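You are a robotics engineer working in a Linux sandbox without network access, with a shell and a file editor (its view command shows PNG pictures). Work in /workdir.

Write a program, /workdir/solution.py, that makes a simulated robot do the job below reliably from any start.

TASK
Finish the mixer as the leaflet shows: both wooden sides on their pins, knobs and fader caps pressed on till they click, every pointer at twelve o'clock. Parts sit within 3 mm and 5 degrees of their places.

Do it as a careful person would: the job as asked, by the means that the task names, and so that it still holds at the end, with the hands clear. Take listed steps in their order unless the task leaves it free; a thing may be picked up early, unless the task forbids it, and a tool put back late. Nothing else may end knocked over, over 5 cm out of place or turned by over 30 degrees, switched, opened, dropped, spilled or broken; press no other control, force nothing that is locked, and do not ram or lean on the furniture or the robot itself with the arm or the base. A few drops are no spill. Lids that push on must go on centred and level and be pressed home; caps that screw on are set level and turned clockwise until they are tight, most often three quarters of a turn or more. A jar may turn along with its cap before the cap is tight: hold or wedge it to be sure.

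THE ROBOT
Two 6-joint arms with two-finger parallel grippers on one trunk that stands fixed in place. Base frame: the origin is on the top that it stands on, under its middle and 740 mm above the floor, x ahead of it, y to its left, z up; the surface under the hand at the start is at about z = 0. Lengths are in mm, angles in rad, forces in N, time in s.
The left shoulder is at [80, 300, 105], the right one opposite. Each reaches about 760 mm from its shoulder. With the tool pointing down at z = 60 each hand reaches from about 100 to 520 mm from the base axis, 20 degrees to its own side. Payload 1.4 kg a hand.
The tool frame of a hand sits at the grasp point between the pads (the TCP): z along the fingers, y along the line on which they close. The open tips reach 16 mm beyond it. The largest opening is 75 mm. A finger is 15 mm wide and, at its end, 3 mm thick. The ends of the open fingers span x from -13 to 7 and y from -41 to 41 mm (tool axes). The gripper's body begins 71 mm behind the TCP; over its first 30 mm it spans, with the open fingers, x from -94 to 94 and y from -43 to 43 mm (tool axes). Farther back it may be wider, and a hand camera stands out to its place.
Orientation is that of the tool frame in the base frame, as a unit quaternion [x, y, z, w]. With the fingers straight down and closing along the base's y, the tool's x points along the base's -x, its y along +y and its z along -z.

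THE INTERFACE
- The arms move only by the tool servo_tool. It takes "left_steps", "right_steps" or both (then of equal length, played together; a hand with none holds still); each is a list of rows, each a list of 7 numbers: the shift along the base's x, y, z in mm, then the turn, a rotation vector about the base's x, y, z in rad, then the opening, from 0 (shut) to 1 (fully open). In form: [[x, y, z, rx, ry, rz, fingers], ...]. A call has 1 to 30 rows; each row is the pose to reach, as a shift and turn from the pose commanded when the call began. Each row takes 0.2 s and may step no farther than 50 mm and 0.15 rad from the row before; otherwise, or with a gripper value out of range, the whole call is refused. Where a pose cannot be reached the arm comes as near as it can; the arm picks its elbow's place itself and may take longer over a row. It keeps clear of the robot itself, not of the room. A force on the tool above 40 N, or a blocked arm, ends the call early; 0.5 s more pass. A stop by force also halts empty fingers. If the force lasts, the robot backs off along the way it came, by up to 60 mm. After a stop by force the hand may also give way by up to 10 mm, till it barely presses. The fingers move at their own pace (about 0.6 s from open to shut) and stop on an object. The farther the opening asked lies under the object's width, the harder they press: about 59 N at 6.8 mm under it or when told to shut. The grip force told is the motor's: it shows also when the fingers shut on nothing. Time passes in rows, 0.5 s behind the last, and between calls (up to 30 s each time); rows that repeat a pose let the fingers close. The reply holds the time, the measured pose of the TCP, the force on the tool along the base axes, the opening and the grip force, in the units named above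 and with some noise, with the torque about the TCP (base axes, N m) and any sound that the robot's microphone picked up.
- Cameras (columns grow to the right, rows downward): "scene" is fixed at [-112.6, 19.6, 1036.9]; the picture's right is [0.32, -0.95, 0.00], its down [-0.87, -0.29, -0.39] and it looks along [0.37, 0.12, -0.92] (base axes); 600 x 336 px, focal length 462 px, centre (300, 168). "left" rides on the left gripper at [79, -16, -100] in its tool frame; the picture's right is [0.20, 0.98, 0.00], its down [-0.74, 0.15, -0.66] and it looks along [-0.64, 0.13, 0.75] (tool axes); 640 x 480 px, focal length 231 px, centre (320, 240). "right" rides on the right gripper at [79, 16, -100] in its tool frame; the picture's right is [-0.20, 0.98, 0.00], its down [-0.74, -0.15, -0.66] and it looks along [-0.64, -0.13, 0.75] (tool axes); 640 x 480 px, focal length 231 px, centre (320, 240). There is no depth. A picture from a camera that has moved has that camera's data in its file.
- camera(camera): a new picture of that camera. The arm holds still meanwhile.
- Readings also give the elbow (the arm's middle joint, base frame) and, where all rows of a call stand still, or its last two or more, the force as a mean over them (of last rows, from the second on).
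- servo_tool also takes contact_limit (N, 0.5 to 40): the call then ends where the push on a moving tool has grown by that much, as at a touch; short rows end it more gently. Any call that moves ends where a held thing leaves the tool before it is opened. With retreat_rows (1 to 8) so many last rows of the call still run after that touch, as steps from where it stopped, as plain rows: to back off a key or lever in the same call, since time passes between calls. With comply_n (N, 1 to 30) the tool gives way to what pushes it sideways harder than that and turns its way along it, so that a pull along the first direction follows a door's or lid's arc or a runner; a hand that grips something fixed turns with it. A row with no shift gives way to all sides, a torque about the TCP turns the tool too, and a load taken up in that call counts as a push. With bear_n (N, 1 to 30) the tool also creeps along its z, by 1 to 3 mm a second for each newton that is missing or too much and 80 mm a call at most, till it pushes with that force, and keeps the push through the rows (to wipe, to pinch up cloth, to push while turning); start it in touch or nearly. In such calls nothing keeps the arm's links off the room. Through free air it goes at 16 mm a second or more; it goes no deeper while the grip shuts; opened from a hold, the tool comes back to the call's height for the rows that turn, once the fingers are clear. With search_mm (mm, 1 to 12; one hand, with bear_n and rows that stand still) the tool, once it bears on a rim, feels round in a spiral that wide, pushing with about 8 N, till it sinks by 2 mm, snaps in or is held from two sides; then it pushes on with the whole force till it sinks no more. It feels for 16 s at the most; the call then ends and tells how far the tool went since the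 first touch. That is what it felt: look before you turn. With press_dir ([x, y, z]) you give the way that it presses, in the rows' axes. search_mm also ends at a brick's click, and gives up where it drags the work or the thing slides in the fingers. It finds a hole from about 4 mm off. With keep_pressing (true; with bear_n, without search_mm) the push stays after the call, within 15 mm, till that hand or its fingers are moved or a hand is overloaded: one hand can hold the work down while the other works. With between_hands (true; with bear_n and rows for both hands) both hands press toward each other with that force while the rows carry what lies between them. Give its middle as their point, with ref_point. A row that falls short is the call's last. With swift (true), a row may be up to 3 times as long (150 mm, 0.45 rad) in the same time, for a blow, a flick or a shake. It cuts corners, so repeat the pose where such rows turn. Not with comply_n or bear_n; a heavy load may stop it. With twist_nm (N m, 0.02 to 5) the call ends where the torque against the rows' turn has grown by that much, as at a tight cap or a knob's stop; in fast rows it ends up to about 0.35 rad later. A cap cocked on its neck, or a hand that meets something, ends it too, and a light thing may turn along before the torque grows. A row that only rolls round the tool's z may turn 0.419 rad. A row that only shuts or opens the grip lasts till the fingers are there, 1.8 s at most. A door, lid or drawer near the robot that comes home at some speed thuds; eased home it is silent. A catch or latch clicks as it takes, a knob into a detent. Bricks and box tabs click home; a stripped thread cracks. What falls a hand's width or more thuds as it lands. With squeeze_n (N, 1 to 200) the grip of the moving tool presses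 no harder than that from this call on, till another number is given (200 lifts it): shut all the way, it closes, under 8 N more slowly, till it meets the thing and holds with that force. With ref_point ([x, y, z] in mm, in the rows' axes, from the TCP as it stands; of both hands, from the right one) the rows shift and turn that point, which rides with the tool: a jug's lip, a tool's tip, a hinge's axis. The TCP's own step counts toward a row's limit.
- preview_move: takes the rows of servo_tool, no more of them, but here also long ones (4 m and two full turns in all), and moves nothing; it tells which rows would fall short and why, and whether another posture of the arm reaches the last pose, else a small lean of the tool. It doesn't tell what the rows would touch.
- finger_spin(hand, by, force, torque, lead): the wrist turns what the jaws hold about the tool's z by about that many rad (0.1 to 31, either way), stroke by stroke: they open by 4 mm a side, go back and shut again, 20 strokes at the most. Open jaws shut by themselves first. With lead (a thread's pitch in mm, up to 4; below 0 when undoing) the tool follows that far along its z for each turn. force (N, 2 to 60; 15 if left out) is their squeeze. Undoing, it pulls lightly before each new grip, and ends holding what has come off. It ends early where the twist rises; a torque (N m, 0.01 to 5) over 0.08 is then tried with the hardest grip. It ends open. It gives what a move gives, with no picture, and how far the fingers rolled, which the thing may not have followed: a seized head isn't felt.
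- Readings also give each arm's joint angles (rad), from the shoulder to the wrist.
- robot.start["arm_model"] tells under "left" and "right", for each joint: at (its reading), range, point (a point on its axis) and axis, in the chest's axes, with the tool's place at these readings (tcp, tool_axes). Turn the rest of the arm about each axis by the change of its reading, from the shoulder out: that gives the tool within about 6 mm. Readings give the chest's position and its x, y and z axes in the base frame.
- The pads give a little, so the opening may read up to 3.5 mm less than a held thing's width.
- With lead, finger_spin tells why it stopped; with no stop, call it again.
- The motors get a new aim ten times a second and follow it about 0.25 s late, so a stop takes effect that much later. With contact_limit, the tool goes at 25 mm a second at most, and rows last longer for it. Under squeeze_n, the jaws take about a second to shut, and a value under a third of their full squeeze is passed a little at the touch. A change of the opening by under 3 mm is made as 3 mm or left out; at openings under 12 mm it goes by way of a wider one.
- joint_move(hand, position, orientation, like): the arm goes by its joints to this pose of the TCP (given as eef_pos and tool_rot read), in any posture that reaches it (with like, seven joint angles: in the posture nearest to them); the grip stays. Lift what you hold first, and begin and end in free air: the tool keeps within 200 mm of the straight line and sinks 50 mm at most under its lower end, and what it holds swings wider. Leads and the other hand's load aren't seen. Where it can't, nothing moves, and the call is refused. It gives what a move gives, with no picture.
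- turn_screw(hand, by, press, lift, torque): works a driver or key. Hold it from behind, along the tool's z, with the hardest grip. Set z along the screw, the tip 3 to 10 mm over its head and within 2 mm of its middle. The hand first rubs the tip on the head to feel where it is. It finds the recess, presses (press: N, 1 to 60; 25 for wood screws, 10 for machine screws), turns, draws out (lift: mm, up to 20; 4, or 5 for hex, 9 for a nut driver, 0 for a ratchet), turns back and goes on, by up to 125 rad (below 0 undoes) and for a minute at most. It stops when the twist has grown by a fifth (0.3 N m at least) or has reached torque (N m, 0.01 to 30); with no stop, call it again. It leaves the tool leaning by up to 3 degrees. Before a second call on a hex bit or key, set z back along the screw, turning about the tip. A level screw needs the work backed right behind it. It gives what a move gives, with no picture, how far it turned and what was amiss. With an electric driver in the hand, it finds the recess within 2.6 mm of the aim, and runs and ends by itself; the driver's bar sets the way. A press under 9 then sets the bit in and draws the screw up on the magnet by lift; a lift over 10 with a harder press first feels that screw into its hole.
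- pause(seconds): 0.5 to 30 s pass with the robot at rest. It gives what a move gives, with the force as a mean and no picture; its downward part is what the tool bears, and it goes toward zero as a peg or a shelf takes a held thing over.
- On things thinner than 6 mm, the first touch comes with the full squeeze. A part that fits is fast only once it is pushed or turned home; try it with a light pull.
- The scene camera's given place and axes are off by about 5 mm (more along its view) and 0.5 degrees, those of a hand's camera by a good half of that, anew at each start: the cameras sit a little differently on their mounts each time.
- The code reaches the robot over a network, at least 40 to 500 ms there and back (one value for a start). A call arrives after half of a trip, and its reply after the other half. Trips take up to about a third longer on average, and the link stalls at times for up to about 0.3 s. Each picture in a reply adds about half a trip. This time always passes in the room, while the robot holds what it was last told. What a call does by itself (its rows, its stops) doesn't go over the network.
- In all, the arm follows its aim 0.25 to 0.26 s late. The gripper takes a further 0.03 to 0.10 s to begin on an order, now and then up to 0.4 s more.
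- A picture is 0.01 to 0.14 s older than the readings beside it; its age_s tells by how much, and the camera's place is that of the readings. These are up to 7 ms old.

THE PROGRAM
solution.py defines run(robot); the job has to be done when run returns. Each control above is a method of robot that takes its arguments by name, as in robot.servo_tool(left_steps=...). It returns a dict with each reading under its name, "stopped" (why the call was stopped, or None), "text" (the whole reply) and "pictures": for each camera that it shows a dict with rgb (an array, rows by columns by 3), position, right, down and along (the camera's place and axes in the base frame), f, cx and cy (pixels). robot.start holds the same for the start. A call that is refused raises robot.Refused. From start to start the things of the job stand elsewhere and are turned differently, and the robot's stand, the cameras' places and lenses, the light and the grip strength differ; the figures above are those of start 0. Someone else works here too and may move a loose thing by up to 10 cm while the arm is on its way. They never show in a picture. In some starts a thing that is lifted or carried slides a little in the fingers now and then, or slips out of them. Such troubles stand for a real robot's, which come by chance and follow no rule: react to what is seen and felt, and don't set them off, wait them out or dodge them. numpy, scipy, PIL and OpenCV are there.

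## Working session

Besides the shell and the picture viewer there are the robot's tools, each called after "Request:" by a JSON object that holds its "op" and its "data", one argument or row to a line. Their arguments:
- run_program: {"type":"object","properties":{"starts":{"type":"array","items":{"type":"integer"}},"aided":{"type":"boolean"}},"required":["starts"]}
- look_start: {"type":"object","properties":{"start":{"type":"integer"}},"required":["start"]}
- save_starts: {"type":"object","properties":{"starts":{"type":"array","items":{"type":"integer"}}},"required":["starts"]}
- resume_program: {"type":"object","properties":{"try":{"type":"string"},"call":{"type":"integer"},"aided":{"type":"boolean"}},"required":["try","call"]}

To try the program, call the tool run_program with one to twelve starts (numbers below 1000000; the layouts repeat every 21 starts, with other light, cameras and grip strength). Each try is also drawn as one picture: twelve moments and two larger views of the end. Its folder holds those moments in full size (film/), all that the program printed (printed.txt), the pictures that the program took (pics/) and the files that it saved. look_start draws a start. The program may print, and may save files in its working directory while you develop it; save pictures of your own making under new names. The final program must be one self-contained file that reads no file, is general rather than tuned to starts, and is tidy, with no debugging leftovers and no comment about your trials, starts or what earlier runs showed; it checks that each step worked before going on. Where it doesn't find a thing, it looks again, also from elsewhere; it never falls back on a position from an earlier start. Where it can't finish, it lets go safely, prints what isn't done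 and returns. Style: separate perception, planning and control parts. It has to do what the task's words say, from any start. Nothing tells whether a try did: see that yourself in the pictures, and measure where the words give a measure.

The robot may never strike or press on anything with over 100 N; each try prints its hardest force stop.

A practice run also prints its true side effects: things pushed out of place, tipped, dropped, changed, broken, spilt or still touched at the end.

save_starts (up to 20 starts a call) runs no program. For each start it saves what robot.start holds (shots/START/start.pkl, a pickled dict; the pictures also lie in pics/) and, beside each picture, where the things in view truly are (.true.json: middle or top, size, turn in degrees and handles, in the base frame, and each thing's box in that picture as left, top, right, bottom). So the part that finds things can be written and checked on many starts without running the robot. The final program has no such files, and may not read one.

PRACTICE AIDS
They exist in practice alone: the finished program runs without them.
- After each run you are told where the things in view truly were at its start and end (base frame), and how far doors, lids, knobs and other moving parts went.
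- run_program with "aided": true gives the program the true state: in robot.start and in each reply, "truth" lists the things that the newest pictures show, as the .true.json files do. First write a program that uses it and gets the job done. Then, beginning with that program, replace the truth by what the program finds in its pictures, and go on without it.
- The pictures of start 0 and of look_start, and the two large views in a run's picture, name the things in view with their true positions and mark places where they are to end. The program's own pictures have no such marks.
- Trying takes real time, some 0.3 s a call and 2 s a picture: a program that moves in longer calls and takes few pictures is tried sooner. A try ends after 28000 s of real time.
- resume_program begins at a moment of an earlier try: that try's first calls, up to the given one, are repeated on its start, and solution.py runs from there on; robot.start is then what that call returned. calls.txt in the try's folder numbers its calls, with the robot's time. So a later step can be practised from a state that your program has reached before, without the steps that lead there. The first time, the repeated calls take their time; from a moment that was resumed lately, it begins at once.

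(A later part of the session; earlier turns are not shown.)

```bash
cd /workdir && ls && wc -l src/*.py && cat src/a_geometry.py src/b_robot.py
```

```text
dev
pics
runs
shots
solution.py
src
start0
tmp
   97 src/a_geometry.py
  193 src/b_robot.py
   63 src/c_job.py
  525 src/d_percep.py
  232 src/e_plan.py
   85 src/f_control.py
 1195 total
"""Finish the mixer: both wooden sides, then the knobs, then the fader caps.

The print on the mixer's faceplate is the measuring standard. The hand cameras
calibrate the arms against it, and each part is lined up with its pin, shaft or
lever in a picture that shows both the held part and that print.

Lengths are in mm and angles in rad. A pose is a 4 x 4 matrix; most functions
take stacks of them. Sections: geometry, robot model, job model, perception,
planning, control, the job.
"""
import itertools
from dataclasses import dataclass
from functools import cached_property

import cv2
import numpy as np
from scipy import ndimage
from scipy.optimize import linear_sum_assignment
from scipy.spatial import cKDTree
from scipy.spatial.transform import Rotation

X, Y, Z = 0, 1, 2
rad = np.radians


# =============================================================================
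# Geometry
# =============================================================================

def shift(x=0.0, y=0.0, z=0.0):
    x, y, z = np.broadcast_arrays(x, y, z)
    pose = np.zeros(x.shape + (4, 4)) + np.eye(4)
    pose[..., X, 3], pose[..., Y, 3], pose[..., Z, 3] = x, y, z
    return pose


def turn(axis, angle):
    pose = np.zeros(np.shape(angle) + (4, 4)) + np.eye(4)
    i, j = (axis + 1) % 3, (axis + 2) % 3
    pose[..., i, i] = pose[..., j, j] = np.cos(angle)
    pose[..., j, i], pose[..., i, j] = np.sin(angle), -np.sin(angle)
    return pose


def make_pose(rotation, position):
    pose = shift(*np.moveaxis(np.asarray(position, float), -1, 0))
    pose[..., :3, :3] = rotation
    return pose


def invert(pose):
    back = np.swapaxes(pose[..., :3, :3], -1, -2)
    return make_pose(back, -(back @ pose[..., :3, 3:])[..., 0])


def apply(pose, points):
    """Points (n x 3) moved by a pose, or by each of a stack of poses."""
    return np.asarray(points) @ np.swapaxes(pose[..., :3, :3], -1, -2) + pose[..., None, :3, 3]


def from_twist(twist):
    """The pose of a rotation vector followed by a shift (six numbers)."""
    twist = np.array(twist, float)
    return make_pose(Rotation.from_rotvec(twist[..., :3]).as_matrix(), twist[..., 3:])


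def to_twist(pose):
    rotation = Rotation.from_matrix(pose[..., :3, :3]).as_rotvec()
    return np.concatenate([rotation, pose[..., :3, 3]], -1)


def wrap(angle, period=2 * np.pi):
    return (angle + period / 2) % period - period / 2


def yaw_of(pose):
    return np.arctan2(pose[..., Y, X], pose[..., X, X])


def norm(vectors):
    return np.linalg.norm(vectors, axis=-1)


def ring(radius, z, count=40):
    angles = np.arange(count) * 2 * np.pi / count
    return np.c_[radius * np.cos(angles), radius * np.sin(angles), np.full(count, z)]


def rectangle(half_x, half_y, z):
    return np.array([[half_x, half_y, z], [-half_x, half_y, z],
                     [-half_x, -half_y, z], [half_x, -half_y, z]], float)


def lattice(*axes):
    """Every combination of the given values, one per row."""
    return np.stack(np.meshgrid(*axes, indexing="ij"), -1).reshape(-1, len(axes)).astype(float)


# =============================================================================
# Robot model
# =============================================================================

SIDES = {"left": 1, "right": -1}
JOINT_LOW = np.array([-2.583, -1.536, 0.30, -1.536, -1.536, -2.059])
JOINT_HIGH = np.array([2.583, 2.059, 3.054, 1.536, 1.536, 2.059])
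SHOULDER_OUT, UPPER_ARM, FOREARM, WRIST_LINK = 20.0, 264.0, (245.0, 60.0), 74.0
DOWN = turn(Y, np.pi)
FLANGE = shift(-44.0, 0, -166.3) @ DOWN
LINK_WEIGHTS = ((1, (0, 0, 132), 14.7), (2, (122, 0, 30), 9.8), (3, (0, 0, -37), 4.4),
                (4, (0, 0, 0), 3.9), (5, (-5, 0, -70), 7.8))    # link, centre, N
FULL_OPENING = 75.0
FINGERTIP = 16.0
FINGER_SECTIONS = ((16, -7, 3), (-10, -28, 7), (-30, -46, 16), (-52, -68, 25),
                   (-70, -94, 25))                              # z, back edge x, thickness
FINGER_FRONT = 6.0


def arm_base(side):
    return shift(60.0, 300.0 * side, 105.0)


def link_frames(q):
    """The frames of the six links and of the tool, relative to the arm's base."""
    q = np.moveaxis(np.asarray(q, float), -1, 0)
    steps = (turn(Z, q[0]), shift(SHOULDER_OUT) @ turn(Y, q[1]),
             shift(z=UPPER_ARM) @ turn(Y, q[2] - np.pi / 2),
             shift(FOREARM[0], 0, FOREARM[1]) @ turn(Y, q[3] - np.pi / 2),
             shift(z=-WRIST_LINK) @ turn(X, q[4]), turn(Z, q[5]), FLANGE)
    return list(itertools.accumulate(steps, np.matmul))


def forward(q):
    return link_frames(q)[-1]


def inverse(tool):
    """Joint angles for a tool pose relative to the arm's base; NaN if out of reach."""
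    wrist = tool @ invert(FLANGE)
    x, y, z = np.moveaxis(wrist[..., :3, 3], -1, 0)
    swing = np.arctan2(y, x)
    rest = turn(Z, -swing) @ wrist
    pitch = np.arctan2(rest[..., 0, 2], rest[..., 2, 2])
    lean = -np.arcsin(np.clip(rest[..., 1, 2], -1, 1))
    roll = np.arctan2(rest[..., 1, 0], rest[..., 1, 1])
    out = np.hypot(x, y) - SHOULDER_OUT + WRIST_LINK * np.sin(pitch)
    up = z + WRIST_LINK * np.cos(pitch)
    forearm = np.hypot(*FOREARM)
    cosine = (out ** 2 + up ** 2 - UPPER_ARM ** 2 - forearm ** 2) / (2 * UPPER_ARM * forearm)
    bend = np.arccos(np.where(abs(cosine) < 1, cosine, np.nan))
    shoulder = np.arctan2(out, up) - np.arctan2(forearm * np.sin(bend), UPPER_ARM + forearm * np.cos(bend))
    elbow = bend + np.arctan2(FOREARM[1], FOREARM[0])
    return np.stack([swing, shoulder, elbow, pitch + np.pi - shoulder - elbow, lean, roll], -1)


def joint_margin(q):
    """How far the joints are from their nearest limit; negative if out of reach."""
    return np.nan_to_num(np.minimum(q - JOINT_LOW, JOINT_HIGH - q).min(-1), nan=-1.0)


def gravity_torques(q):
    frames = link_frames(q)
    torques = np.zeros(np.shape(q))
    for link, centre, weight in LINK_WEIGHTS:
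        point = apply(frames[link], [centre])[..., 0, :]
        for joint, axis in enumerate((Z, Y, Y, Y, X, Z)[:link + 1]):
            arm, along = point - frames[joint][..., :3, 3], frames[joint][..., :3, axis]
            torques[..., joint] += weight * (arm[..., X] * along[..., Y] - arm[..., Y] * along[..., X]) / 1000
    return torques


def tool_attitude(heading, pitch=0.0):
    """Fingers down with the camera looking along the heading, then pitched forward."""
    return turn(Z, heading) @ turn(Y, -np.asarray(pitch)) @ DOWN


def camera_mount(side):
    axes = np.array([[0.203 * side, -0.739, -0.642], [0.979, 0.154 * side, 0.133 * side], [0, -0.656, 0.755]])
    return make_pose(Rotation.from_matrix(axes).as_matrix(), [78.5, -16.2 * side, -100.5])


def finger_corners(opening, side):
    """Corners of one finger in the tool frame, four for each cross-section."""
    return np.array([[(x, side * (opening / 2 + t), z) for x in (back, FINGER_FRONT) for t in (0, thick)]
                     for z, back, thick in FINGER_SECTIONS], float)


def hand_points(opening, side):
    """Points on the hand's surface in the tool frame, for collision checks."""
    points = []
    for finger in SIDES.values():
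        corners = finger_corners(opening, finger)
        corners = np.concatenate([corners, (corners[:, 1:2] + corners[:, 3:]) / 2], 1)
        points += [np.linspace(a, b, 4, endpoint=False).reshape(-1, 3) for a, b in zip(corners, corners[1:])]
    half = max(43.0, opening / 2 + 25)
    points.append(lattice(np.linspace(-94, 6, 6), np.linspace(-half, half, 5), [-71]))
    points.append(lattice([-94, -44, 6], [-half, half], [-101]))
    points.append(lattice([66, 100], np.array([-15, 15]) - 16 * side, [-95, -128]))
    points += [ring(32, z, 8) + [-44, 0, 0] for z in (-135, -170)]
    return np.vstack(points)


def wrist_points(q):
    """Points around the wrist motors and under the forearm, relative to the arm's base."""
    frames = link_frames(q)
    return np.concatenate([apply(frames[3], lattice([-40, 72], [-35, 35], [-100, -35, 30])),
                           apply(frames[2], lattice([90, 150, 210], [-35, 35], [25]))], -2)


def body_clearance(points):
    """For each set of points, the rough gap to the zones that the robot keeps free around its bases and pole."""
    gaps = [norm(points[..., :2] - [-15, 0]) - 45]
    for side in SIDES.values():
        local = abs(points - arm_base(side)[:3, 3] * [1, 1, 0])
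        gaps.append(norm(np.maximum(local - [7, 77, 40], 0)) - 37)
        gaps.append(np.hypot(norm(local[..., :2]), np.maximum(local[..., Z] - 130, 0)) - 59)
    return np.min(gaps, (0, -1))


class Calibration:
    """Kalman filter for where the arms and the mixer truly are.

    For each arm the state holds the pose of its base, joint offsets, joint sag
    under gravity and the pose of the camera on its mount. The mixer's x, y and
    yaw come last.
    """

    ARM_SPREAD = np.r_[[0.02] * 3, [5.0] * 3, 0.02, 0.02, 0.02, 0.03, 0.04, 0.03,
                       0, 0.0015, 0.002, 0.005, 0.015, 0, [0.006] * 3, 2.0, 2.0, 3.5]
    SIZE = len(ARM_SPREAD)
    JOINT_NOISE = np.array([1.5, 1.0, 1.0, 1.2, 1.2, 1.2]) * 1e-3

    def __init__(self):
        self.state = np.zeros(2 * self.SIZE + 3)
        self.covariance = np.diag(np.r_[self.ARM_SPREAD, self.ARM_SPREAD, 0, 0, 0] ** 2)

    def _first(self, side):
        return 0 if side > 0 else self.SIZE

    def _arm(self, side, state=None):
        state = self.state if state is None else state
        return np.split(state[..., self._first(side):self._first(side) + self.SIZE], 4, -1)

    def base(self, side):
        return arm_base(side) @ from_twist(self._arm(side)[0])

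    def tool(self, side, q, state=None):
        """The true tool pose at these joint readings."""
        base, offsets, sag, _ = self._arm(side, state)
        return arm_base(side) @ from_twist(base) @ forward(q + offsets + sag * gravity_torques(q))

    def eye(self, side, state=None):
        """The camera's pose in the tool frame."""
        return camera_mount(side) @ from_twist(self._arm(side, state)[3])

    def camera(self, side, q, state=None):
        return self.tool(side, q, state) @ self.eye(side, state)

    def face(self, state=None):
        """The pose of the mixer's faceplate."""
        x, y, yaw = np.moveaxis((self.state if state is None else state)[..., -3:], -1, 0)
        return shift(x, y, FACE_HEIGHT) @ turn(Z, yaw)

    def joints(self, side, tool):
        """The joint readings at which the tool truly has this pose."""
        _, offsets, sag, _ = self._arm(side)
        unsagged = inverse(invert(self.base(side)) @ tool) - offsets
        return unsagged - sag * gravity_torques(unsagged - sag * gravity_torques(unsagged))

    def set_mixer(self, pose):
        """Forget where the mixer was, and start from this rough pose."""
        self.state[-3:] = pose[X, 3], pose[Y, 3], yaw_of(pose)
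        self.covariance[-3:] = self.covariance[:, -3:] = 0
        self.covariance[-3:, -3:] = np.diag([30.0, 30.0, 0.2]) ** 2

    def update(self, side, q, seen, seen_covariance):
        """Take in the faceplate's pose as a camera saw it; returns that pose, refined."""
        self.covariance[-3:, -3:] += np.diag([0.15, 0.15, 0.0005]) ** 2
        state, step = self.state, 1e-5
        for _ in range(3):
            states = np.vstack([state, state + step * np.eye(len(state))])
            errors = to_twist(invert(self.camera(side, q, states)) @ self.face(states) @ invert(seen))
            slope = (errors[1:] - errors[0]).T / step
            by_joint = slope[:, self._first(side) + 6:self._first(side) + 12] * self.JOINT_NOISE
            spread = slope @ self.covariance @ slope.T + by_joint @ by_joint.T + seen_covariance
            surprise = np.linalg.solve(spread, errors[0] + slope @ (self.state - state))
            state = self.state - self.covariance @ slope.T @ surprise
        gain = self.covariance @ slope.T
        self.state, self.covariance = state, self.covariance - gain @ np.linalg.solve(spread, gain.T)
        return from_twist(seen_covariance @ surprise) @ seen
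```

```bash
cd /workdir && cat src/c_job.py src/f_control.py dev/base.py dev/s1.py
```

```text
# =============================================================================
# Job model. The faceplate frame has x to the right, y toward twelve o'clock
# and z up. A part's frame lies in the middle of its underside; a knob's pointer
# and the long edges of caps and sides run along y.
# =============================================================================

FACE_HEIGHT = 48.0
FACE_HALF = (105.0, 95.0)
PLATE_HALF = (122.5, 95.0)
CHANNELS = (-82.0, -42.0, -2.0, 38.0, 80.0)
KNOB_ROWS = {"red": [(x, 68.0) for x in CHANNELS[:4]], "blue": [(x, 26.0) for x in CHANNELS[:4]],
             "yellow": [(CHANNELS[4], 47.0)]}
FADER_TRAVEL = (-76.0, -10.0)
TICK_PITCH = 7.5
BLADE_HALF = 4.0


def printed_marks():
    """Centres of the ticks beside the faders and of the dots around the shafts."""
    marks = [(x + side * 10.5, -73 + TICK_PITCH * k) for x in CHANNELS for side in (-1, 1) for k in range(9)]
    for colour, shafts in KNOB_ROWS.items():
        radius = 16.5 if colour == "yellow" else 13.5
        marks += [(x + radius * np.sin(a), y + radius * np.cos(a))
                  for x, y in shafts for a in rad(27) * np.arange(-5, 6)]
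    return np.c_[marks, np.zeros(len(marks))]


MARKS = printed_marks()


@dataclass(eq=False)
class Kind:
    """A sort of part. Its places are on the faceplate; a cap's y is where its lever is found."""
    colour: str
    form: str
    corners: np.ndarray
    places: list
    entry: float        # height of its underside over the faceplate when it meets its pin, shaft or lever
    seat: float         # the same when it is home

    def __post_init__(self):
        self.name = f"{self.colour} {self.form}"
        self.half = abs(self.corners).max(0) * [1, 1, 0.5]
        self.height = 2 * self.half[Z]
        self.period = 2 * np.pi if self.form == "knob" else np.pi


def knob(colour, radius):
    corners = np.vstack([ring(radius + 0.1, 0), ring(radius - 0.8, 17.2), ring(radius - 1.6, 18)])
    return Kind(colour, "knob", corners, KNOB_ROWS[colour], 13.0, 1.5)


def cap(colour, channels):
    corners = np.vstack([rectangle(7, 12, 0), rectangle(6.5, 11.5, 13.4), rectangle(5.9, 10.9, 14)])
    return Kind(colour, "cap", corners, [(x, np.mean(FADER_TRAVEL)) for x in channels], 11.0, 1.5)


SIDE_PANEL = Kind("walnut", "side", np.vstack([rectangle(8, 95, 0), rectangle(8, 95, 52.5), rectangle(6.5, 93.5, 54)]),
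                  [(-114.0, 0.0), (114.0, 0.0)], -20.0, -42.5)
STEPS = (SIDE_PANEL, knob("red", 8.5), knob("blue", 8.5), knob("yellow", 11.5),
         cap("white", CHANNELS[:4]), cap("green", CHANNELS[4:]))

# =============================================================================
# Control
# =============================================================================

class Fault(Exception):
    """A step did not go as planned."""


class Arm:
    """One arm: its latest readings and the pose that it was last told to take."""

    ROW_SHIFT, ROW_TURN, ROWS_PER_CALL = 46.0, 0.14, 30
    FRICTION_BAND = np.array([7, 13, -11, 8, -9, 8]) * 1e-3

    def __init__(self, robot, name, calibration):
        self.robot, self.name, self.side, self.calibration = robot, name, SIDES[name], calibration
        self._read(robot.start)
        self.aim, self.grip = forward(self.q), self.opening

    def _read(self, reply):
        a = reply[f"{self.name}_joint angles"]
        tool = forward([-self.side * a[0], a[1], a[3], a[4], self.side * (a[5] - np.pi / 2), self.side * a[6]])
        tool[:3, 3] = np.array(reply[f"{self.name}_eef_pos"]) - arm_base(self.side)[:3, 3]
        self.q = inverse(tool)
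        self.opening = reply[f"{self.name}_opening"]
        self.push = reply[f"{self.name}_wrist_force"][Z]

    @property
    def tool(self):
        return self.calibration.tool(self.side, self.q)

    def joints(self, tool):
        return self.calibration.joints(self.side, tool)

    def _rows(self, waypoints):
        """Tool poses through the waypoints, by straight lines in joint space, one for each row."""
        last, poses = inverse(self.aim), []
        for q in waypoints:
            for count in itertools.count(1):
                line = forward(np.linspace(last, q, count + 1))
                steps = to_twist(invert(line[:-1]) @ line[1:])
                if norm(steps[:, :3]).max() < self.ROW_TURN and norm(steps[:, 3:]).max() < self.ROW_SHIFT:
                    break
            last = q
            poses += list(line[1:])
        return np.array(poses)

    def move(self, waypoints, grip=None):
        """Run through joint waypoints. Returns what was heard on the way."""
        waypoints = np.atleast_2d(waypoints)
        if joint_margin(waypoints).min() < -0.02:
            raise Fault("a pose is out of reach")
        self.grip = self.grip if grip is None else grip
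        poses, heard = self._rows(np.clip(waypoints, JOINT_LOW, JOINT_HIGH)), ""
        for first in range(0, len(poses), self.ROWS_PER_CALL):
            chunk = poses[first:first + self.ROWS_PER_CALL]
            turns = Rotation.from_matrix(chunk[:, :3, :3] @ self.aim[:3, :3].T).as_rotvec()
            rows = np.c_[chunk[:, :3, 3] - self.aim[:3, 3], turns, np.full(len(chunk), self.grip / FULL_OPENING)]
            reply = self.robot.servo_tool(**{f"{self.name}_steps": rows.tolist()})
            self._read(reply)
            self.aim = chunk[-1]
            heard += reply.get("heard") or ""
            if reply["stopped"] or "out of reach" in reply["text"]:
                self.aim = forward(self.q)
                raise Fault(reply["stopped"] or "the arm fell short")
        return heard

    def shaken(self, path, strengths):
        """A joint path with a to-and-fro on top that keeps the joints from sticking."""
        signs = (-1.0) ** np.arange(len(strengths))
        path = np.broadcast_to(path, (len(strengths), 6))
        shaken = path + (signs * strengths)[:, None] * self.FRICTION_BAND
        return np.vstack([np.clip(shaken, JOINT_LOW, JOINT_HIGH), path[-1]])

    def settle(self, waypoints, grip=None):
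        """Move, then let a fading shake bring the joints to the middle of their friction and play."""
        waypoints = np.atleast_2d(waypoints)
        self.move(np.vstack([waypoints, self.shaken(waypoints[-1], np.linspace(3, 0.5, 12))]), grip)

    def look(self):
        view = View(self.robot.camera(camera=self.name)["pictures"][self.name], self.side, self.q, self.opening)
        view.pose = self.calibration.camera(self.side, self.q)
        return view

import glob
for _f in sorted(glob.glob('/workdir/src/[a-f]*_*.py')): exec(compile(open(_f).read(),_f,'exec'))
import pickle,time,sys
np.set_printoptions(precision=2,suppress=True,linewidth=170)
from PIL import Image
def load(run):
    views,truth,st,cov=pickle.load(open(f'/workdir/runs/{run}/survey.pkl','rb')); cal=Calibration(); cal.state,cal.covariance=st,cov
    out=[]
    for tag,p,side,q,op in views:
        v=View(p,side,q,op,cal); v.tag=tag; out.append(v)
    return out,truth,cal
def grid(ims,cols,out='/workdir/tmp/a.png',s=1):
    ims=[np.asarray(i) for i in ims]; ims=[np.dstack([i]*3) if i.ndim==2 else i for i in ims]
    h=max(i.shape[0] for i in ims); w=max(i.shape[1] for i in ims)
    ims=[np.pad(i,((0,h-i.shape[0]),(0,w-i.shape[1]),(0,0))) for i in ims]; ims+=[0*ims[0]]*(-len(ims)%cols)
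    im=np.vstack([np.hstack(ims[i:i+cols]) for i in range(0,len(ims),cols)]).astype(np.uint8)
    if s!=1: im=cv2.resize(im,None,fx=s,fy=s,interpolation=cv2.INTER_AREA if s<1 else cv2.INTER_CUBIC)
    Image.fromarray(im).save(out)
import pickle,time
np.set_printoptions(precision=2,suppress=True,linewidth=150)
def view_pose(side,target,heading,pitch,dist):
    A=tool_attitude(heading,pitch); C=A@camera_mount(side); ray=C[...,:3,:3]@np.array([0,-.485,.875])
    A[...,:3,3]=target-dist[...,None]*ray-C[...,:3,3]; return A
def run(robot):
    cal=Calibration(); arms=[Arm(robot,n,cal) for n in SIDES]; views=[]; tr=[t for t in robot.start['truth'] if t['name']=='mixer'][0]
    truth={}
    ring_q=lambda sw,r,z,p: inverse(turn(Z,sw)@shift(r,0,z-105)@tool_attitude(0,p))
    park=lambda a: ring_q(a.side*.6,220,230,rad(25))
    def snap(a,tag):
        r=robot.camera(camera=a.name); v=View(r['pictures'][a.name],a.side,a.q,a.opening); v.pose=cal.camera(a.side,a.q)
        for t in r['truth']: truth[(t['name'],tuple(t['centre']))]=t
        views.append((tag,r['pictures'][a.name],a.side,a.q,a.opening)); return v
    try:
        for a in arms: a.move([ring_q(a.q[0],290,300,rad(30)),park(a)],grip=0)
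        cal.set_mixer(shift(*tr['centre'])@turn(Z,rad(tr['yaw'])))
        for a in arms:
            for sw in rad([90,60,30,0,-30,-60,-90]): a.settle(ring_q(sw*a.side,290,300,rad(30))); snap(a,'high')
            for sw in rad([-90,-54,-18,18,54,90]): a.settle(ring_q(sw*a.side,200,165,rad(8))); snap(a,'low')
            c=cal.face()[:3,3]; b=c-arm_base(a.side)[:3,3]; az=np.arctan2(b[1],b[0])
            G=lattice(rad([-80,-40,0,40,80]),rad([0,15,30,50]),[190,240,300],[-50,0,50],[-50,0,50])
            P=view_pose(a.side,c+np.c_[G[:,3:],0*G[:,0]],az+G[:,0],G[:,1],G[:,2]); Q=a.joints(P)
            okk=(joint_margin(Q)>.12)&((G[:,2]<250)|(G[:,1]>.6)); G,Q=G[okk],Q[okk]; print(a.name,len(Q))
            if len(Q):
                ch=[np.argmin(abs(G[:,0])*100+G[:,1]*100+G[:,2]+norm(G[:,3:]))]
                for i in range(7): ch.append(np.argmax(norm((Q[:,None]-Q[ch])*[2,1,1,1,1,.5]).min(1)))
                ch=[ch[0]]+sorted(ch[1:],key=lambda i:Q[i,5])
                for n,i in enumerate(ch):
                    a.settle(Q[i]); v=snap(a,'cal'); t=time.process_time()
                    fix=track_face(v,cal.face()) if n else FaceFix(None); s0=fix.score
                    if fix.score<60: fix=search_face(v,cal.face(),40,rad(np.arange(-6,7,2)),rad([-5,-2.5,0,2.5,5]))
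                    e=to_twist(invert(cal.face())@v.pose@fix.pose)
                    print(G[i],round(s0),round(fix.score),e*[1e3,1e3,1e3,1,1,1],round(time.process_time()-t,2))
                    if fix.score>20: cal.update(a.side,a.q,fix.pose,fix.covariance)
            a.move(park(a))
    finally: pickle.dump((views,list(truth.values()),cal.state,cal.covariance),open('survey.pkl','wb'))
```

```bash
cd /workdir && sed -n 1,420p src/d_percep.py
```

```text
# =============================================================================
# Perception
# =============================================================================

class View:
    """One picture of a hand camera, with the arm's state when it was taken."""

    def __init__(self, picture, side, q, opening, calibration):
        self.rgb, self.focal = picture["rgb"], picture["f"]
        self.centre = np.array([picture["cx"], picture["cy"]], float)
        self.size = np.array(self.rgb.shape[1::-1])
        self.side, self.q, self.opening = side, q, opening
        self.locate(calibration)

    def locate(self, calibration):
        self.pose, self.eye = calibration.camera(self.side, self.q), calibration.eye(self.side)

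    @property
    def tool(self):
        return self.pose @ invert(self.eye)

    def project(self, points):
        """Where points of the base frame show."""
        points = (points - self.pose[:3, 3]) @ self.pose[:3, :3]
        return points[..., :2] / np.maximum(points[..., 2:], 1.0) * self.focal + self.centre

    def contains(self, pixels, margin=0):
        return ((pixels > margin) & (pixels < self.size - margin)).all(-1)

    def shows(self, pixels):
        """Which of these pixels lie in the picture and beside the hand."""
        shown = self.contains(pixels, 6)
        shown[shown] = ~self.hand_mask[tuple(pixels[shown].astype(int).T[::-1])]
        return shown

    def on_level(self, pixels, z):
        """Where the rays through these pixels meet a horizontal plane."""
        rays = np.c_[(pixels - self.centre) / self.focal, np.ones(len(pixels))] @ self.pose[:3, :3].T
        return self.pose[:3, 3] + rays * ((z - self.pose[Z, 3]) / np.minimum(rays[:, 2:], -1e-3))

    def silhouette(self, points):
        return cv2.convexHull(np.clip(self.project(points), -3000, 3000).astype(np.float32))[:, 0]

    def mask(self, bodies, margin):
        """The pixels within a margin of convex bodies, each given by its corners."""
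        mask = np.zeros(self.rgb.shape[:2], np.uint8)
        for corners in bodies:
            cv2.fillConvexPoly(mask, self.silhouette(corners).astype(np.int32), 1)
        return cv2.dilate(mask, np.ones((2 * margin + 1,) * 2, np.uint8)) > 0

    @cached_property
    def hand_mask(self):
        bodies = [lattice([-70, 8], [-46, 46], [-68, -101]), lattice([-70, 0], [-32, 32], [-101, -125])]
        for finger in SIDES.values():
            corners = finger_corners(self.opening, finger)
            bodies += [np.vstack(pair) for pair in zip(corners, corners[1:])]
        return self.mask([apply(self.tool, body) for body in bodies], 4)


def sample(image, pixels):
    """The image's values at a two-dimensional array of pixel positions."""
    pixels = (pixels - 0.5).astype(np.float32)
    return cv2.remap(image, pixels[..., 0], pixels[..., 1], cv2.INTER_CUBIC, borderMode=cv2.BORDER_REPLICATE)


# ---- The faceplate ----------------------------------------------------------

def bright_spots(view):
    """Centres of small bright marks, as directions in the camera frame."""
    grey = view.rgb.astype(np.float32).mean(2)
    ground = cv2.medianBlur(grey.astype(np.uint8), 11).astype(np.float32)
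    rise = np.clip(grey - ground, 0, None)
    count, labels, stats, _ = cv2.connectedComponentsWithStats((rise > np.maximum(10, 0.2 * ground)).astype(np.uint8))
    grown = np.where(labels > 0, labels, cv2.dilate(labels.astype(np.float32), np.ones((3, 3))).astype(int)).ravel()
    rows, columns = np.indices(grey.shape) + 0.5
    mass = np.bincount(grown, rise.ravel(), count) + 1e-9
    centres = np.stack([np.bincount(grown, (rise * c).ravel(), count) / mass for c in (columns, rows)], 1)
    whole = (stats[:, :2] > 0).all(1) & (stats[:, :2] + stats[:, 2:4] < view.size).all(1)
    return (centres[whole & (stats[:, 4] <= 110)] - view.centre) / view.focal


@dataclass
class FaceFix:
    """The faceplate's pose in a camera's frame. The score counts the marks that fit."""
    pose: np.ndarray
    covariance: np.ndarray = None
    score: float = 0.0


def lock_on_marks(pose, spots, focal):
    """Refine the faceplate's pose by pairing its marks with the nearest bright spots."""
    for reach in (3, 3, 3, 2.5, 2, 1.5, 1, 0.5, 0.5):
        points = apply(pose, MARKS)
        depth = np.maximum(points[:, Z], 1.0)
        expected = points[:, :2] / depth[:, None]
        distance, nearest = spots.query(expected)
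        limit = np.maximum(reach / depth, 0.7 / focal)
        paired = (distance < limit) & (depth > 30)
        if paired.sum() < 10:
            return FaceFix(pose)
        (x, y), near, zero = expected[paired].T, 1 / depth[paired], np.zeros(paired.sum())
        weight = np.tile(1 / np.hypot(1, 3 * distance[paired] / limit[paired]), 2)
        slope = np.r_[np.c_[-x * y, 1 + x * x, -y, near, zero, -x * near],
                      np.c_[-1 - y * y, x * y, x, zero, near, -y * near]] * weight[:, None]
        error = (spots.data[nearest[paired]] - expected[paired]).T.ravel() * weight
        information = slope.T @ slope + 1e-12 * np.eye(6)
        pose = from_twist(np.linalg.solve(information, slope.T @ error)) @ pose
    score = np.exp(-(distance[paired] * focal / 0.4) ** 2).sum()
    return FaceFix(pose, np.linalg.inv(information) * (0.4 / focal) ** 2, score)


def track_face(view, face):
    """The faceplate's pose, given that it is within a few mm of where it is expected.

    The faders' ticks also fit when they are one place off, so those poses get their chance.
    """
    spots = cKDTree(bright_spots(view))
    fix = lock_on_marks(invert(view.pose) @ face, spots, view.focal)
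    rivals = [lock_on_marks(fix.pose @ shift(y=step), spots, view.focal) for step in (-TICK_PITCH, TICK_PITCH)]
    rival = max(rivals, key=lambda other: other.score)
    return rival if rival.score > 1.1 * fix.score + 3 else fix


def search_face(view, face, reach, yaws, tilts):
    """The faceplate's pose, by a vote over shifts, turns and camera tilts about the expected one."""
    spots = cKDTree(bright_spots(view))
    pixels = spots.data * view.focal + view.centre
    expected_camera, guesses = view.pose, []
    for about_x, about_y in itertools.product(tilts, tilts):
        view.pose = expected_camera @ from_twist([about_x, about_y, 0, 0, 0, 0])
        found = view.on_level(pixels, FACE_HEIGHT)[:, :2] - face[:2, 3]
        found = found[norm(found) < reach + 130]
        for yaw in yaw_of(face) + yaws:
            cells = ((found[:, None] - apply(turn(Z, yaw), MARKS)[:, :2]).reshape(-1, 2) + reach) / 2
            cells = cells[((cells >= 0) & (cells < reach)).all(1)].astype(int)
            votes = np.bincount(cells @ [reach, 1], minlength=reach ** 2).reshape(reach, reach).astype(np.float32)
            votes = cv2.GaussianBlur(votes, (0, 0), 0.7) - cv2.GaussianBlur(votes, (0, 0), 3)
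            for _ in range(2):
                i, j = np.unravel_index(votes.argmax(), votes.shape)
                place = face[:3, 3] + [2 * i + 1 - reach, 2 * j + 1 - reach, 0]
                guesses.append((votes[i, j], invert(view.pose) @ shift(*place) @ turn(Z, yaw)))
                votes[max(i - 2, 0):i + 3, max(j - 2, 0):j + 3] = 0
    view.pose = expected_camera
    guesses.sort(key=lambda guess: -guess[0])
    return max((lock_on_marks(pose, spots, view.focal) for _, pose in guesses[:30]), key=lambda fix: fix.score)


def find_mixer(views):
    """The faceplate's rough pose, from wherever small bright marks crowd together; or None."""
    crowds = []
    for view in views:
        places = view.on_level(bright_spots(view) * view.focal + view.centre, FACE_HEIGHT)
        places = places[norm(places - view.pose[:3, 3]) < 520]
        if len(places):
            crowd = max(norm(places[:, None] - places) < 110, key=np.sum)
            crowds.append((crowd.sum(), view, places[crowd].mean(0)))
    best_score, best_pose = 40.0, None
    for _, view, middle in sorted(crowds, key=lambda crowd: -crowd[0]):
        fix = search_face(view, shift(*middle), 100, rad(np.arange(0, 360, 3)), rad([-3, 0, 3]))
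        if fix.score > best_score:
            best_score, best_pose = fix.score, view.pose @ fix.pose
        if best_score > 90:
            break
    return best_pose


def lever_evidence(view, face, channel, ys):
    """For each y, how clearly both ends of a light blade show on this fader's dark slot."""
    camera, step = apply(invert(face), view.pose[None, :3, 3])[0], ys[1] - ys[0]
    pixels = view.project(apply(face, lattice([channel], ys, [1.0])))
    light = np.log(sample(view.rgb.astype(np.float32).mean(2), pixels[None])[0].clip(0) + 15)
    usable = view.shows(pixels) & (ys > ys[0] + 1.5) & (ys < ys[-1] - 1.5)
    rise = ndimage.gaussian_filter1d(light, 0.7 / step, order=1) / step * usable
    overhang = (ys - camera[Y]) * min(1 / abs(channel - camera[X]), 8.5 / camera[Z])
    ends = [-end * np.interp(ys + end * (BLADE_HALF + np.maximum(end * overhang, 0)), ys, rise) for end in (-1, 1)]
    return np.minimum(*ends).clip(0) * np.exp(-abs(overhang) / 3) * norm(np.gradient(pixels, axis=0))


def find_lever(sightings, channel):
    """The y of a fader's lever, from views with the faceplate's pose in each."""
    ys = np.arange(*FADER_TRAVEL, 0.1)
    return ys[sum(lever_evidence(view, face, channel, ys) for view, face in sightings).argmax()]


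# ---- Loose parts ------------------------------------------------------------

HUES = {"red": (-30, 20, 0.45), "walnut": (-68, -20, 0.2), "yellow": (-105, -68, 0.5),
        "green": (-168, -120, 0.4), "blue": (105, 152, 0.33)}       # from, to (degrees), least depth


@dataclass(eq=False)
class Part:
    """A part on the table. Support grows with each sighting; doubt is less for a near and full view."""
    kind: Kind
    pose: np.ndarray
    support: float
    doubt: float

    def overlaps(self, other):
        offset = abs((invert(self.pose) @ other.pose)[:2, 3])
        return other.kind is self.kind and (offset < ((25, 130) if self.kind.form == "side" else 20)).all()


def table_tint(views):
    """The colour that the grey table has in these views of one camera."""
    colours = []
    for view in views:
        pixels = lattice(np.arange(10, view.size[0], 12), np.arange(10, 0.4 * view.size[1], 12))
        places = view.on_level(pixels, 0)
        columns, rows = pixels[(places[:, X] > 0) & (norm(places - view.pose[:3, 3]) < 500)].astype(int).T
        colours.append(view.rgb[rows, columns])
    return np.median(np.vstack(colours), 0)


def colour_masks(view, tint):
    """For each colour, pairs of masks: pixels that clearly have it, and those that may."""
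    logs = np.log(cv2.GaussianBlur(view.rgb * (1 / tint).astype(np.float32), (0, 0), 0.8) + 0.07)
    redness, blueness = logs[..., 0] - logs[..., 1], logs[..., 2] - logs[..., 1]
    hue, depth = np.degrees(np.arctan2(blueness, redness)), np.hypot(redness, blueness)
    masks = {colour: [((hue > low) & (hue < high) & (depth > least),) * 2]
             for colour, (low, high, least) in HUES.items()}
    light = cv2.morphologyEx(logs.mean(2), cv2.MORPH_CLOSE, np.ones((3, 3), np.uint8))
    levels = [(light > level) & (depth < 0.3) for level in np.arange(-0.3, 1.1, 0.11)]
    masks["white"] = list(zip(levels[1:], levels))
    return masks


def fill_of(hull, layers):
    """The area within a convex outline, and each layer's count of pixels there."""
    low = np.maximum(hull.min(0).astype(int), 0)
    high = np.maximum(hull.max(0).astype(int) + 1, 0)
    window = layers[low[1]:high[1], low[0]:high[0]]
    if not window.size:
        return np.zeros(layers.shape[2])
    inside = cv2.fillConvexPoly(np.zeros(window.shape[:2], np.uint8), np.int32((hull - low - 0.5) * 8), 1, shift=3)
    return window[inside > 0].sum(0)


def match_silhouette(view, kind, pose, layers):
    """Slide and turn a standing part until it covers the colour best. Returns its pose and the match."""
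    core = kind.corners[kind.corners[:, Z] > 0] if kind.colour == "white" else kind.corners
    halo = kind.corners + 5 * np.sign(kind.corners - [0, 0, kind.half[Z]])
    least_shown = 0.25 if kind is SIDE_PANEL else 0.75

    def match(pose):
        hull = view.silhouette(apply(pose, core))
        clear, _, seen = fill_of(hull, layers)
        around = fill_of(view.silhouette(apply(pose, halo)), layers)[1]
        around -= fill_of(view.silhouette(apply(pose, kind.corners)), layers)[1]
        return clear / (max(seen, least_shown * cv2.contourArea(hull), 1) + around)

    best, lever = match(pose), kind.half[Y]
    for step in (32, 16, 8, 4, 2, 1) if kind.form == "side" else (2, 1):
        moves = [shift(x=step), shift(y=step)] + [turn(Z, step / lever)] * (kind.form != "knob")
        moves += [invert(move) for move in moves]
        for _ in range(4):
            score, moved = max(((match(pose @ move), pose @ move) for move in moves), key=lambda pair: pair[0])
            if score <= best:
                break
            best, pose = score, moved
    return pose, best


def find_parts(view, tint, kinds, blind):
    """The standing parts that a view shows outside its blind pixels."""
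    found, masks = [], colour_masks(view, tint)
    for kind in kinds:
        height = kind.height * (0.85 if kind.colour == "white" else 0.5)
        for clear, maybe in masks[kind.colour]:
            layers = np.dstack([clear & ~blind, maybe & ~blind, ~blind])
            _, labels, stats, centres = cv2.connectedComponentsWithStats(layers[..., 0].astype(np.uint8))
            places = view.on_level(centres + 0.5, height)
            distances = norm(places - view.pose[:3, 3])
            depths = (places - view.pose[:3, 3]) @ view.pose[:3, Z]
            sizes = stats[:, 4] * (depths / view.focal) ** 2 * depths / distances / (4 * kind.half[X] * kind.half[Y])
            for i in np.flatnonzero((stats[:, 4] > 20) & (sizes > 0.25) & (sizes < 4.5) & (places[:, X] > -45)
                                    & (places[:, X] < 700) & (distances < 700)):
                spread = np.cov(view.on_level(np.argwhere(labels == i)[:, ::-1] + 0.5, height)[:, :2].T)
                across = np.linalg.eigh(spread)[1][:, 0]
                start = shift(*places[i, :2]) @ turn(Z, np.arctan2(across[Y], across[X]))
                pose, match = match_silhouette(view, kind, start, layers)
                if match > (0.72 if kind is SIDE_PANEL else 0.62):
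                    pose = pose @ turn(Z, pointer_turn(view, kind, pose)) if kind.form == "knob" else pose
                    hidden = 1 - view.shows(view.project(apply(pose, kind.corners))).mean()
                    found.append(Part(kind, pose, match, distances[i] * (1 + 2 * hidden) / match))
    found.sort(key=lambda part: -part.support)
    return [part for i, part in enumerate(found) if not any(map(part.overlaps, found[:i]))]


# ---- The exact pose of one part ---------------------------------------------

def ink(view, kind):
    """An image in which the part's pointer or line is bright."""
    rgb = view.rgb.astype(np.float32)
    return rgb.min(2) if kind.colour in ("red", "blue") else -rgb.max(2)


def marking(kind):
    """Points along a knob's pointer or a cap's line, and the direction across it."""
    if kind.form == "knob":
        return lattice([0], np.linspace(1.3, kind.half[Y] - 2.4, 8), [kind.height]), np.array([1.0, 0, 0])
    return lattice(np.linspace(-4, 4, 8), [0], [kind.height]), np.array([0, 1.0, 0])


def pointer_turn(view, kind, pose):
    """How far a knob's pointer is turned from the pose's y axis, roughly."""
    angles = rad(np.arange(-180, 180, 4))
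    rays = apply(pose @ turn(Z, angles), marking(kind)[0][1:-1])
    strength = sample(ink(view, kind), view.project(rays)).mean(1)
    return angles[ndimage.gaussian_filter1d(strength, 2, mode="wrap").argmax()]


def outline(view, kind, pose):
    """Points of the part on its silhouette, and the outward direction in the picture at each."""
    pixels = view.project(apply(pose, kind.corners))
    first = cv2.convexHull(pixels.astype(np.float32), returnPoints=False)[:, 0]
    second = np.roll(first, -1)
    along = pixels[second] - pixels[first]
    ends = np.r_[0, np.cumsum(norm(along))]
    steps = np.arange(0.75, ends[-1], max(1.5, ends[-1] / 600))
    edge = np.searchsorted(ends, steps) - 1
    share = ((steps - ends[edge]) / norm(along)[edge])[:, None]
    normals = along[edge, ::-1] * [1, -1] / norm(along)[edge, None]
    normals *= np.sign(((pixels[first[edge]] - pixels.mean(0)) * normals).sum(1))[:, None]
    return kind.corners[first[edge]] * (1 - share) + kind.corners[second[edge]] * share, normals


def edge_offsets(image, pixels, normals, reach):
    """How far along each normal the strongest nearby edge lies, and its strength."""
    offsets = np.arange(-reach - 1, reach + 1.01, 0.5)
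    profiles = sample(image, pixels[:, None] + offsets[:, None] * normals[:, None])
    slopes, offsets = norm(profiles[:, 2:] - profiles[:, :-2]), offsets[1:-1]
    peak = np.clip((slopes * np.exp(-(offsets / reach) ** 2 / 2)).argmax(1), 1, len(offsets) - 2)
    before, top, after = np.take_along_axis(slopes, peak[:, None] + [-1, 0, 1], 1).T
    return offsets[peak] + 0.25 * np.clip((before - after) / np.minimum(before - 2 * top + after, -1e-6), -2, 2), top


def line_offsets(view, kind, pose):
    """Points of the pointer or line, with normals, how far off it shows and its contrast."""
    points, across = marking(kind)
    offsets = np.linspace(-2.4, 2.4, 25)
    pixels = view.project(apply(pose, points[:, None] + offsets[:, None] * across).reshape(len(points), -1, 3))
    profiles = sample(ink(view, kind), pixels)
    flanks = np.linspace(profiles[:, :2].mean(1), profiles[:, -2:].mean(1), len(offsets)).T
    contrast = (profiles - flanks).max(1)
    mass = np.clip(profiles - flanks - 0.25 * contrast[:, None], 1e-6, None)
    shown = (pixels * mass[..., None]).sum(1) / mass.sum(1)[:, None]
    centres = pixels[:, len(offsets) // 2]
    normal = (centres[-1] - centres[0])[::-1] * [1, -1] / norm(centres[-1] - centres[0])
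    return points, np.tile(normal, (len(points), 1)), (shown - centres) @ normal, contrast


def fit_part(view, kind, pose, pivot, spread, held=False):
    """Refine a part's pose on its outline and marking. Returns it and the share of the outline that fits.

    The spread says how far the pose may be off: turns about and shifts along the pivot's axes.
    """
    rgb = view.rgb.astype(np.float32)
    image = np.dstack([rgb.mean(2) * (1.0 if kind.colour == "white" else 0.35),
                       rgb[..., 0] - rgb[..., 1], rgb[..., 2] - rgb[..., 1]])
    prior, twist = np.array(spread, float) ** -2, np.zeros(6)
    start = invert(pivot) @ pose
    for stage, reach in enumerate((5, 4, 3, 2, 2, 1.5, 1.5)):
        pose = pivot @ from_twist(twist) @ start
        if stage == 3 and kind.form == "knob" and spread[Z] > 0.1:
            twist[Z] += pointer_turn(view, kind, pose)
            pose = pivot @ from_twist(twist) @ start
        points, normals = outline(view, kind, pose)
        pixels, in_tool = view.project(apply(pose, points)), apply(invert(view.tool) @ pose, points)
        if held and kind.form != "side":
            free = (in_tool[:, X] > FINGER_FRONT + 2) | (abs(in_tool[:, Y]) < view.opening / 2 - 2.5)
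        else:
            free = view.shows(pixels)
        if free.sum() < 12:
            return pose, 0.0
        points, normals = points[free], normals[free]
        offsets, strength = edge_offsets(image, pixels[free], normals, reach)
        share = np.mean((abs(offsets) < 1) & (strength > 5))
        weights = np.clip(strength / 15, 0, 1) ** 2 / 0.6 ** 2
        if stage >= 3 and kind.form != "side":
            on_line, across, line, contrast = line_offsets(view, kind, pose)
            points, normals, offsets = np.r_[points, on_line], np.r_[normals, across], np.r_[offsets, line]
            weights = np.r_[weights, np.clip(contrast / 20, 0, 1) ** 2 / 0.15 ** 2]
        trials = view.project(apply(pivot @ from_twist(twist + 1e-4 * np.eye(7, 6, -1)) @ start, points))
        slope = ((trials[1:] - trials[0]) * normals).sum(-1).T / 1e-4
        change = np.zeros(6)
        for tightness in (1.5, 3, 4.5, 6):
            robust = weights / (1 + ((offsets - slope @ change) * tightness / reach) ** 2)
            change = np.linalg.solve(slope.T @ (slope * robust[:, None]) + np.diag(prior),
                                     slope.T @ (robust * offsets) - prior * twist)
        twist += change
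    return pivot @ from_twist(twist) @ start, share


# ---- Everything else on the table -------------------------------------------

def stereo_points(first, second):
    """Points on textured things above the table that two neighbouring views both show."""
    focal, size = 150.0, (520, 330)
    baseline = second.pose[:3, 3] - first.pose[:3, 3]
    right = baseline / norm(baseline)
    down = np.cross(first.pose[:3, Z] + second.pose[:3, Z], right)
    axes = np.c_[right, down / norm(down), np.cross(right, down / norm(down))]
    lens = np.array([[focal, 0, size[0] / 2], [0, focal, size[1] / 2], [0, 0, 1]])
    images, usable = [], []
    for view in (first, second):
        own = np.array([[view.focal, 0, view.centre[0] - 0.5], [0, view.focal, view.centre[1] - 0.5], [0, 0, 1]])
        warp = lens @ axes.T @ view.pose[:3, :3] @ np.linalg.inv(own)
        grey = cv2.GaussianBlur(cv2.cvtColor(view.rgb, cv2.COLOR_RGB2GRAY), (0, 0), 0.8)
        images.append(cv2.warpPerspective(grey, warp, size))
        usable.append(cv2.erode(cv2.warpPerspective(np.uint8(~view.hand_mask), warp, size), np.ones((7, 7))) > 0)
    matcher = cv2.StereoSGBM_create(0, 80, 5, P1=200, P2=1600, disp12MaxDiff=1, uniquenessRatio=12,
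                                    speckleWindowSize=200, speckleRange=1)
    disparity = matcher.compute(*images) / 16
    texture = cv2.blur(abs(cv2.Sobel(np.log(images[0] + np.float32(15)), -1, 1, 0)), (5, 5))
    rows, columns = np.nonzero((disparity > 8) & usable[0] & (texture > 0.1))
    both = usable[1][rows, np.maximum(columns - disparity[rows, columns].round().astype(int), 0)]
    rows, columns = rows[both], columns[both]
```

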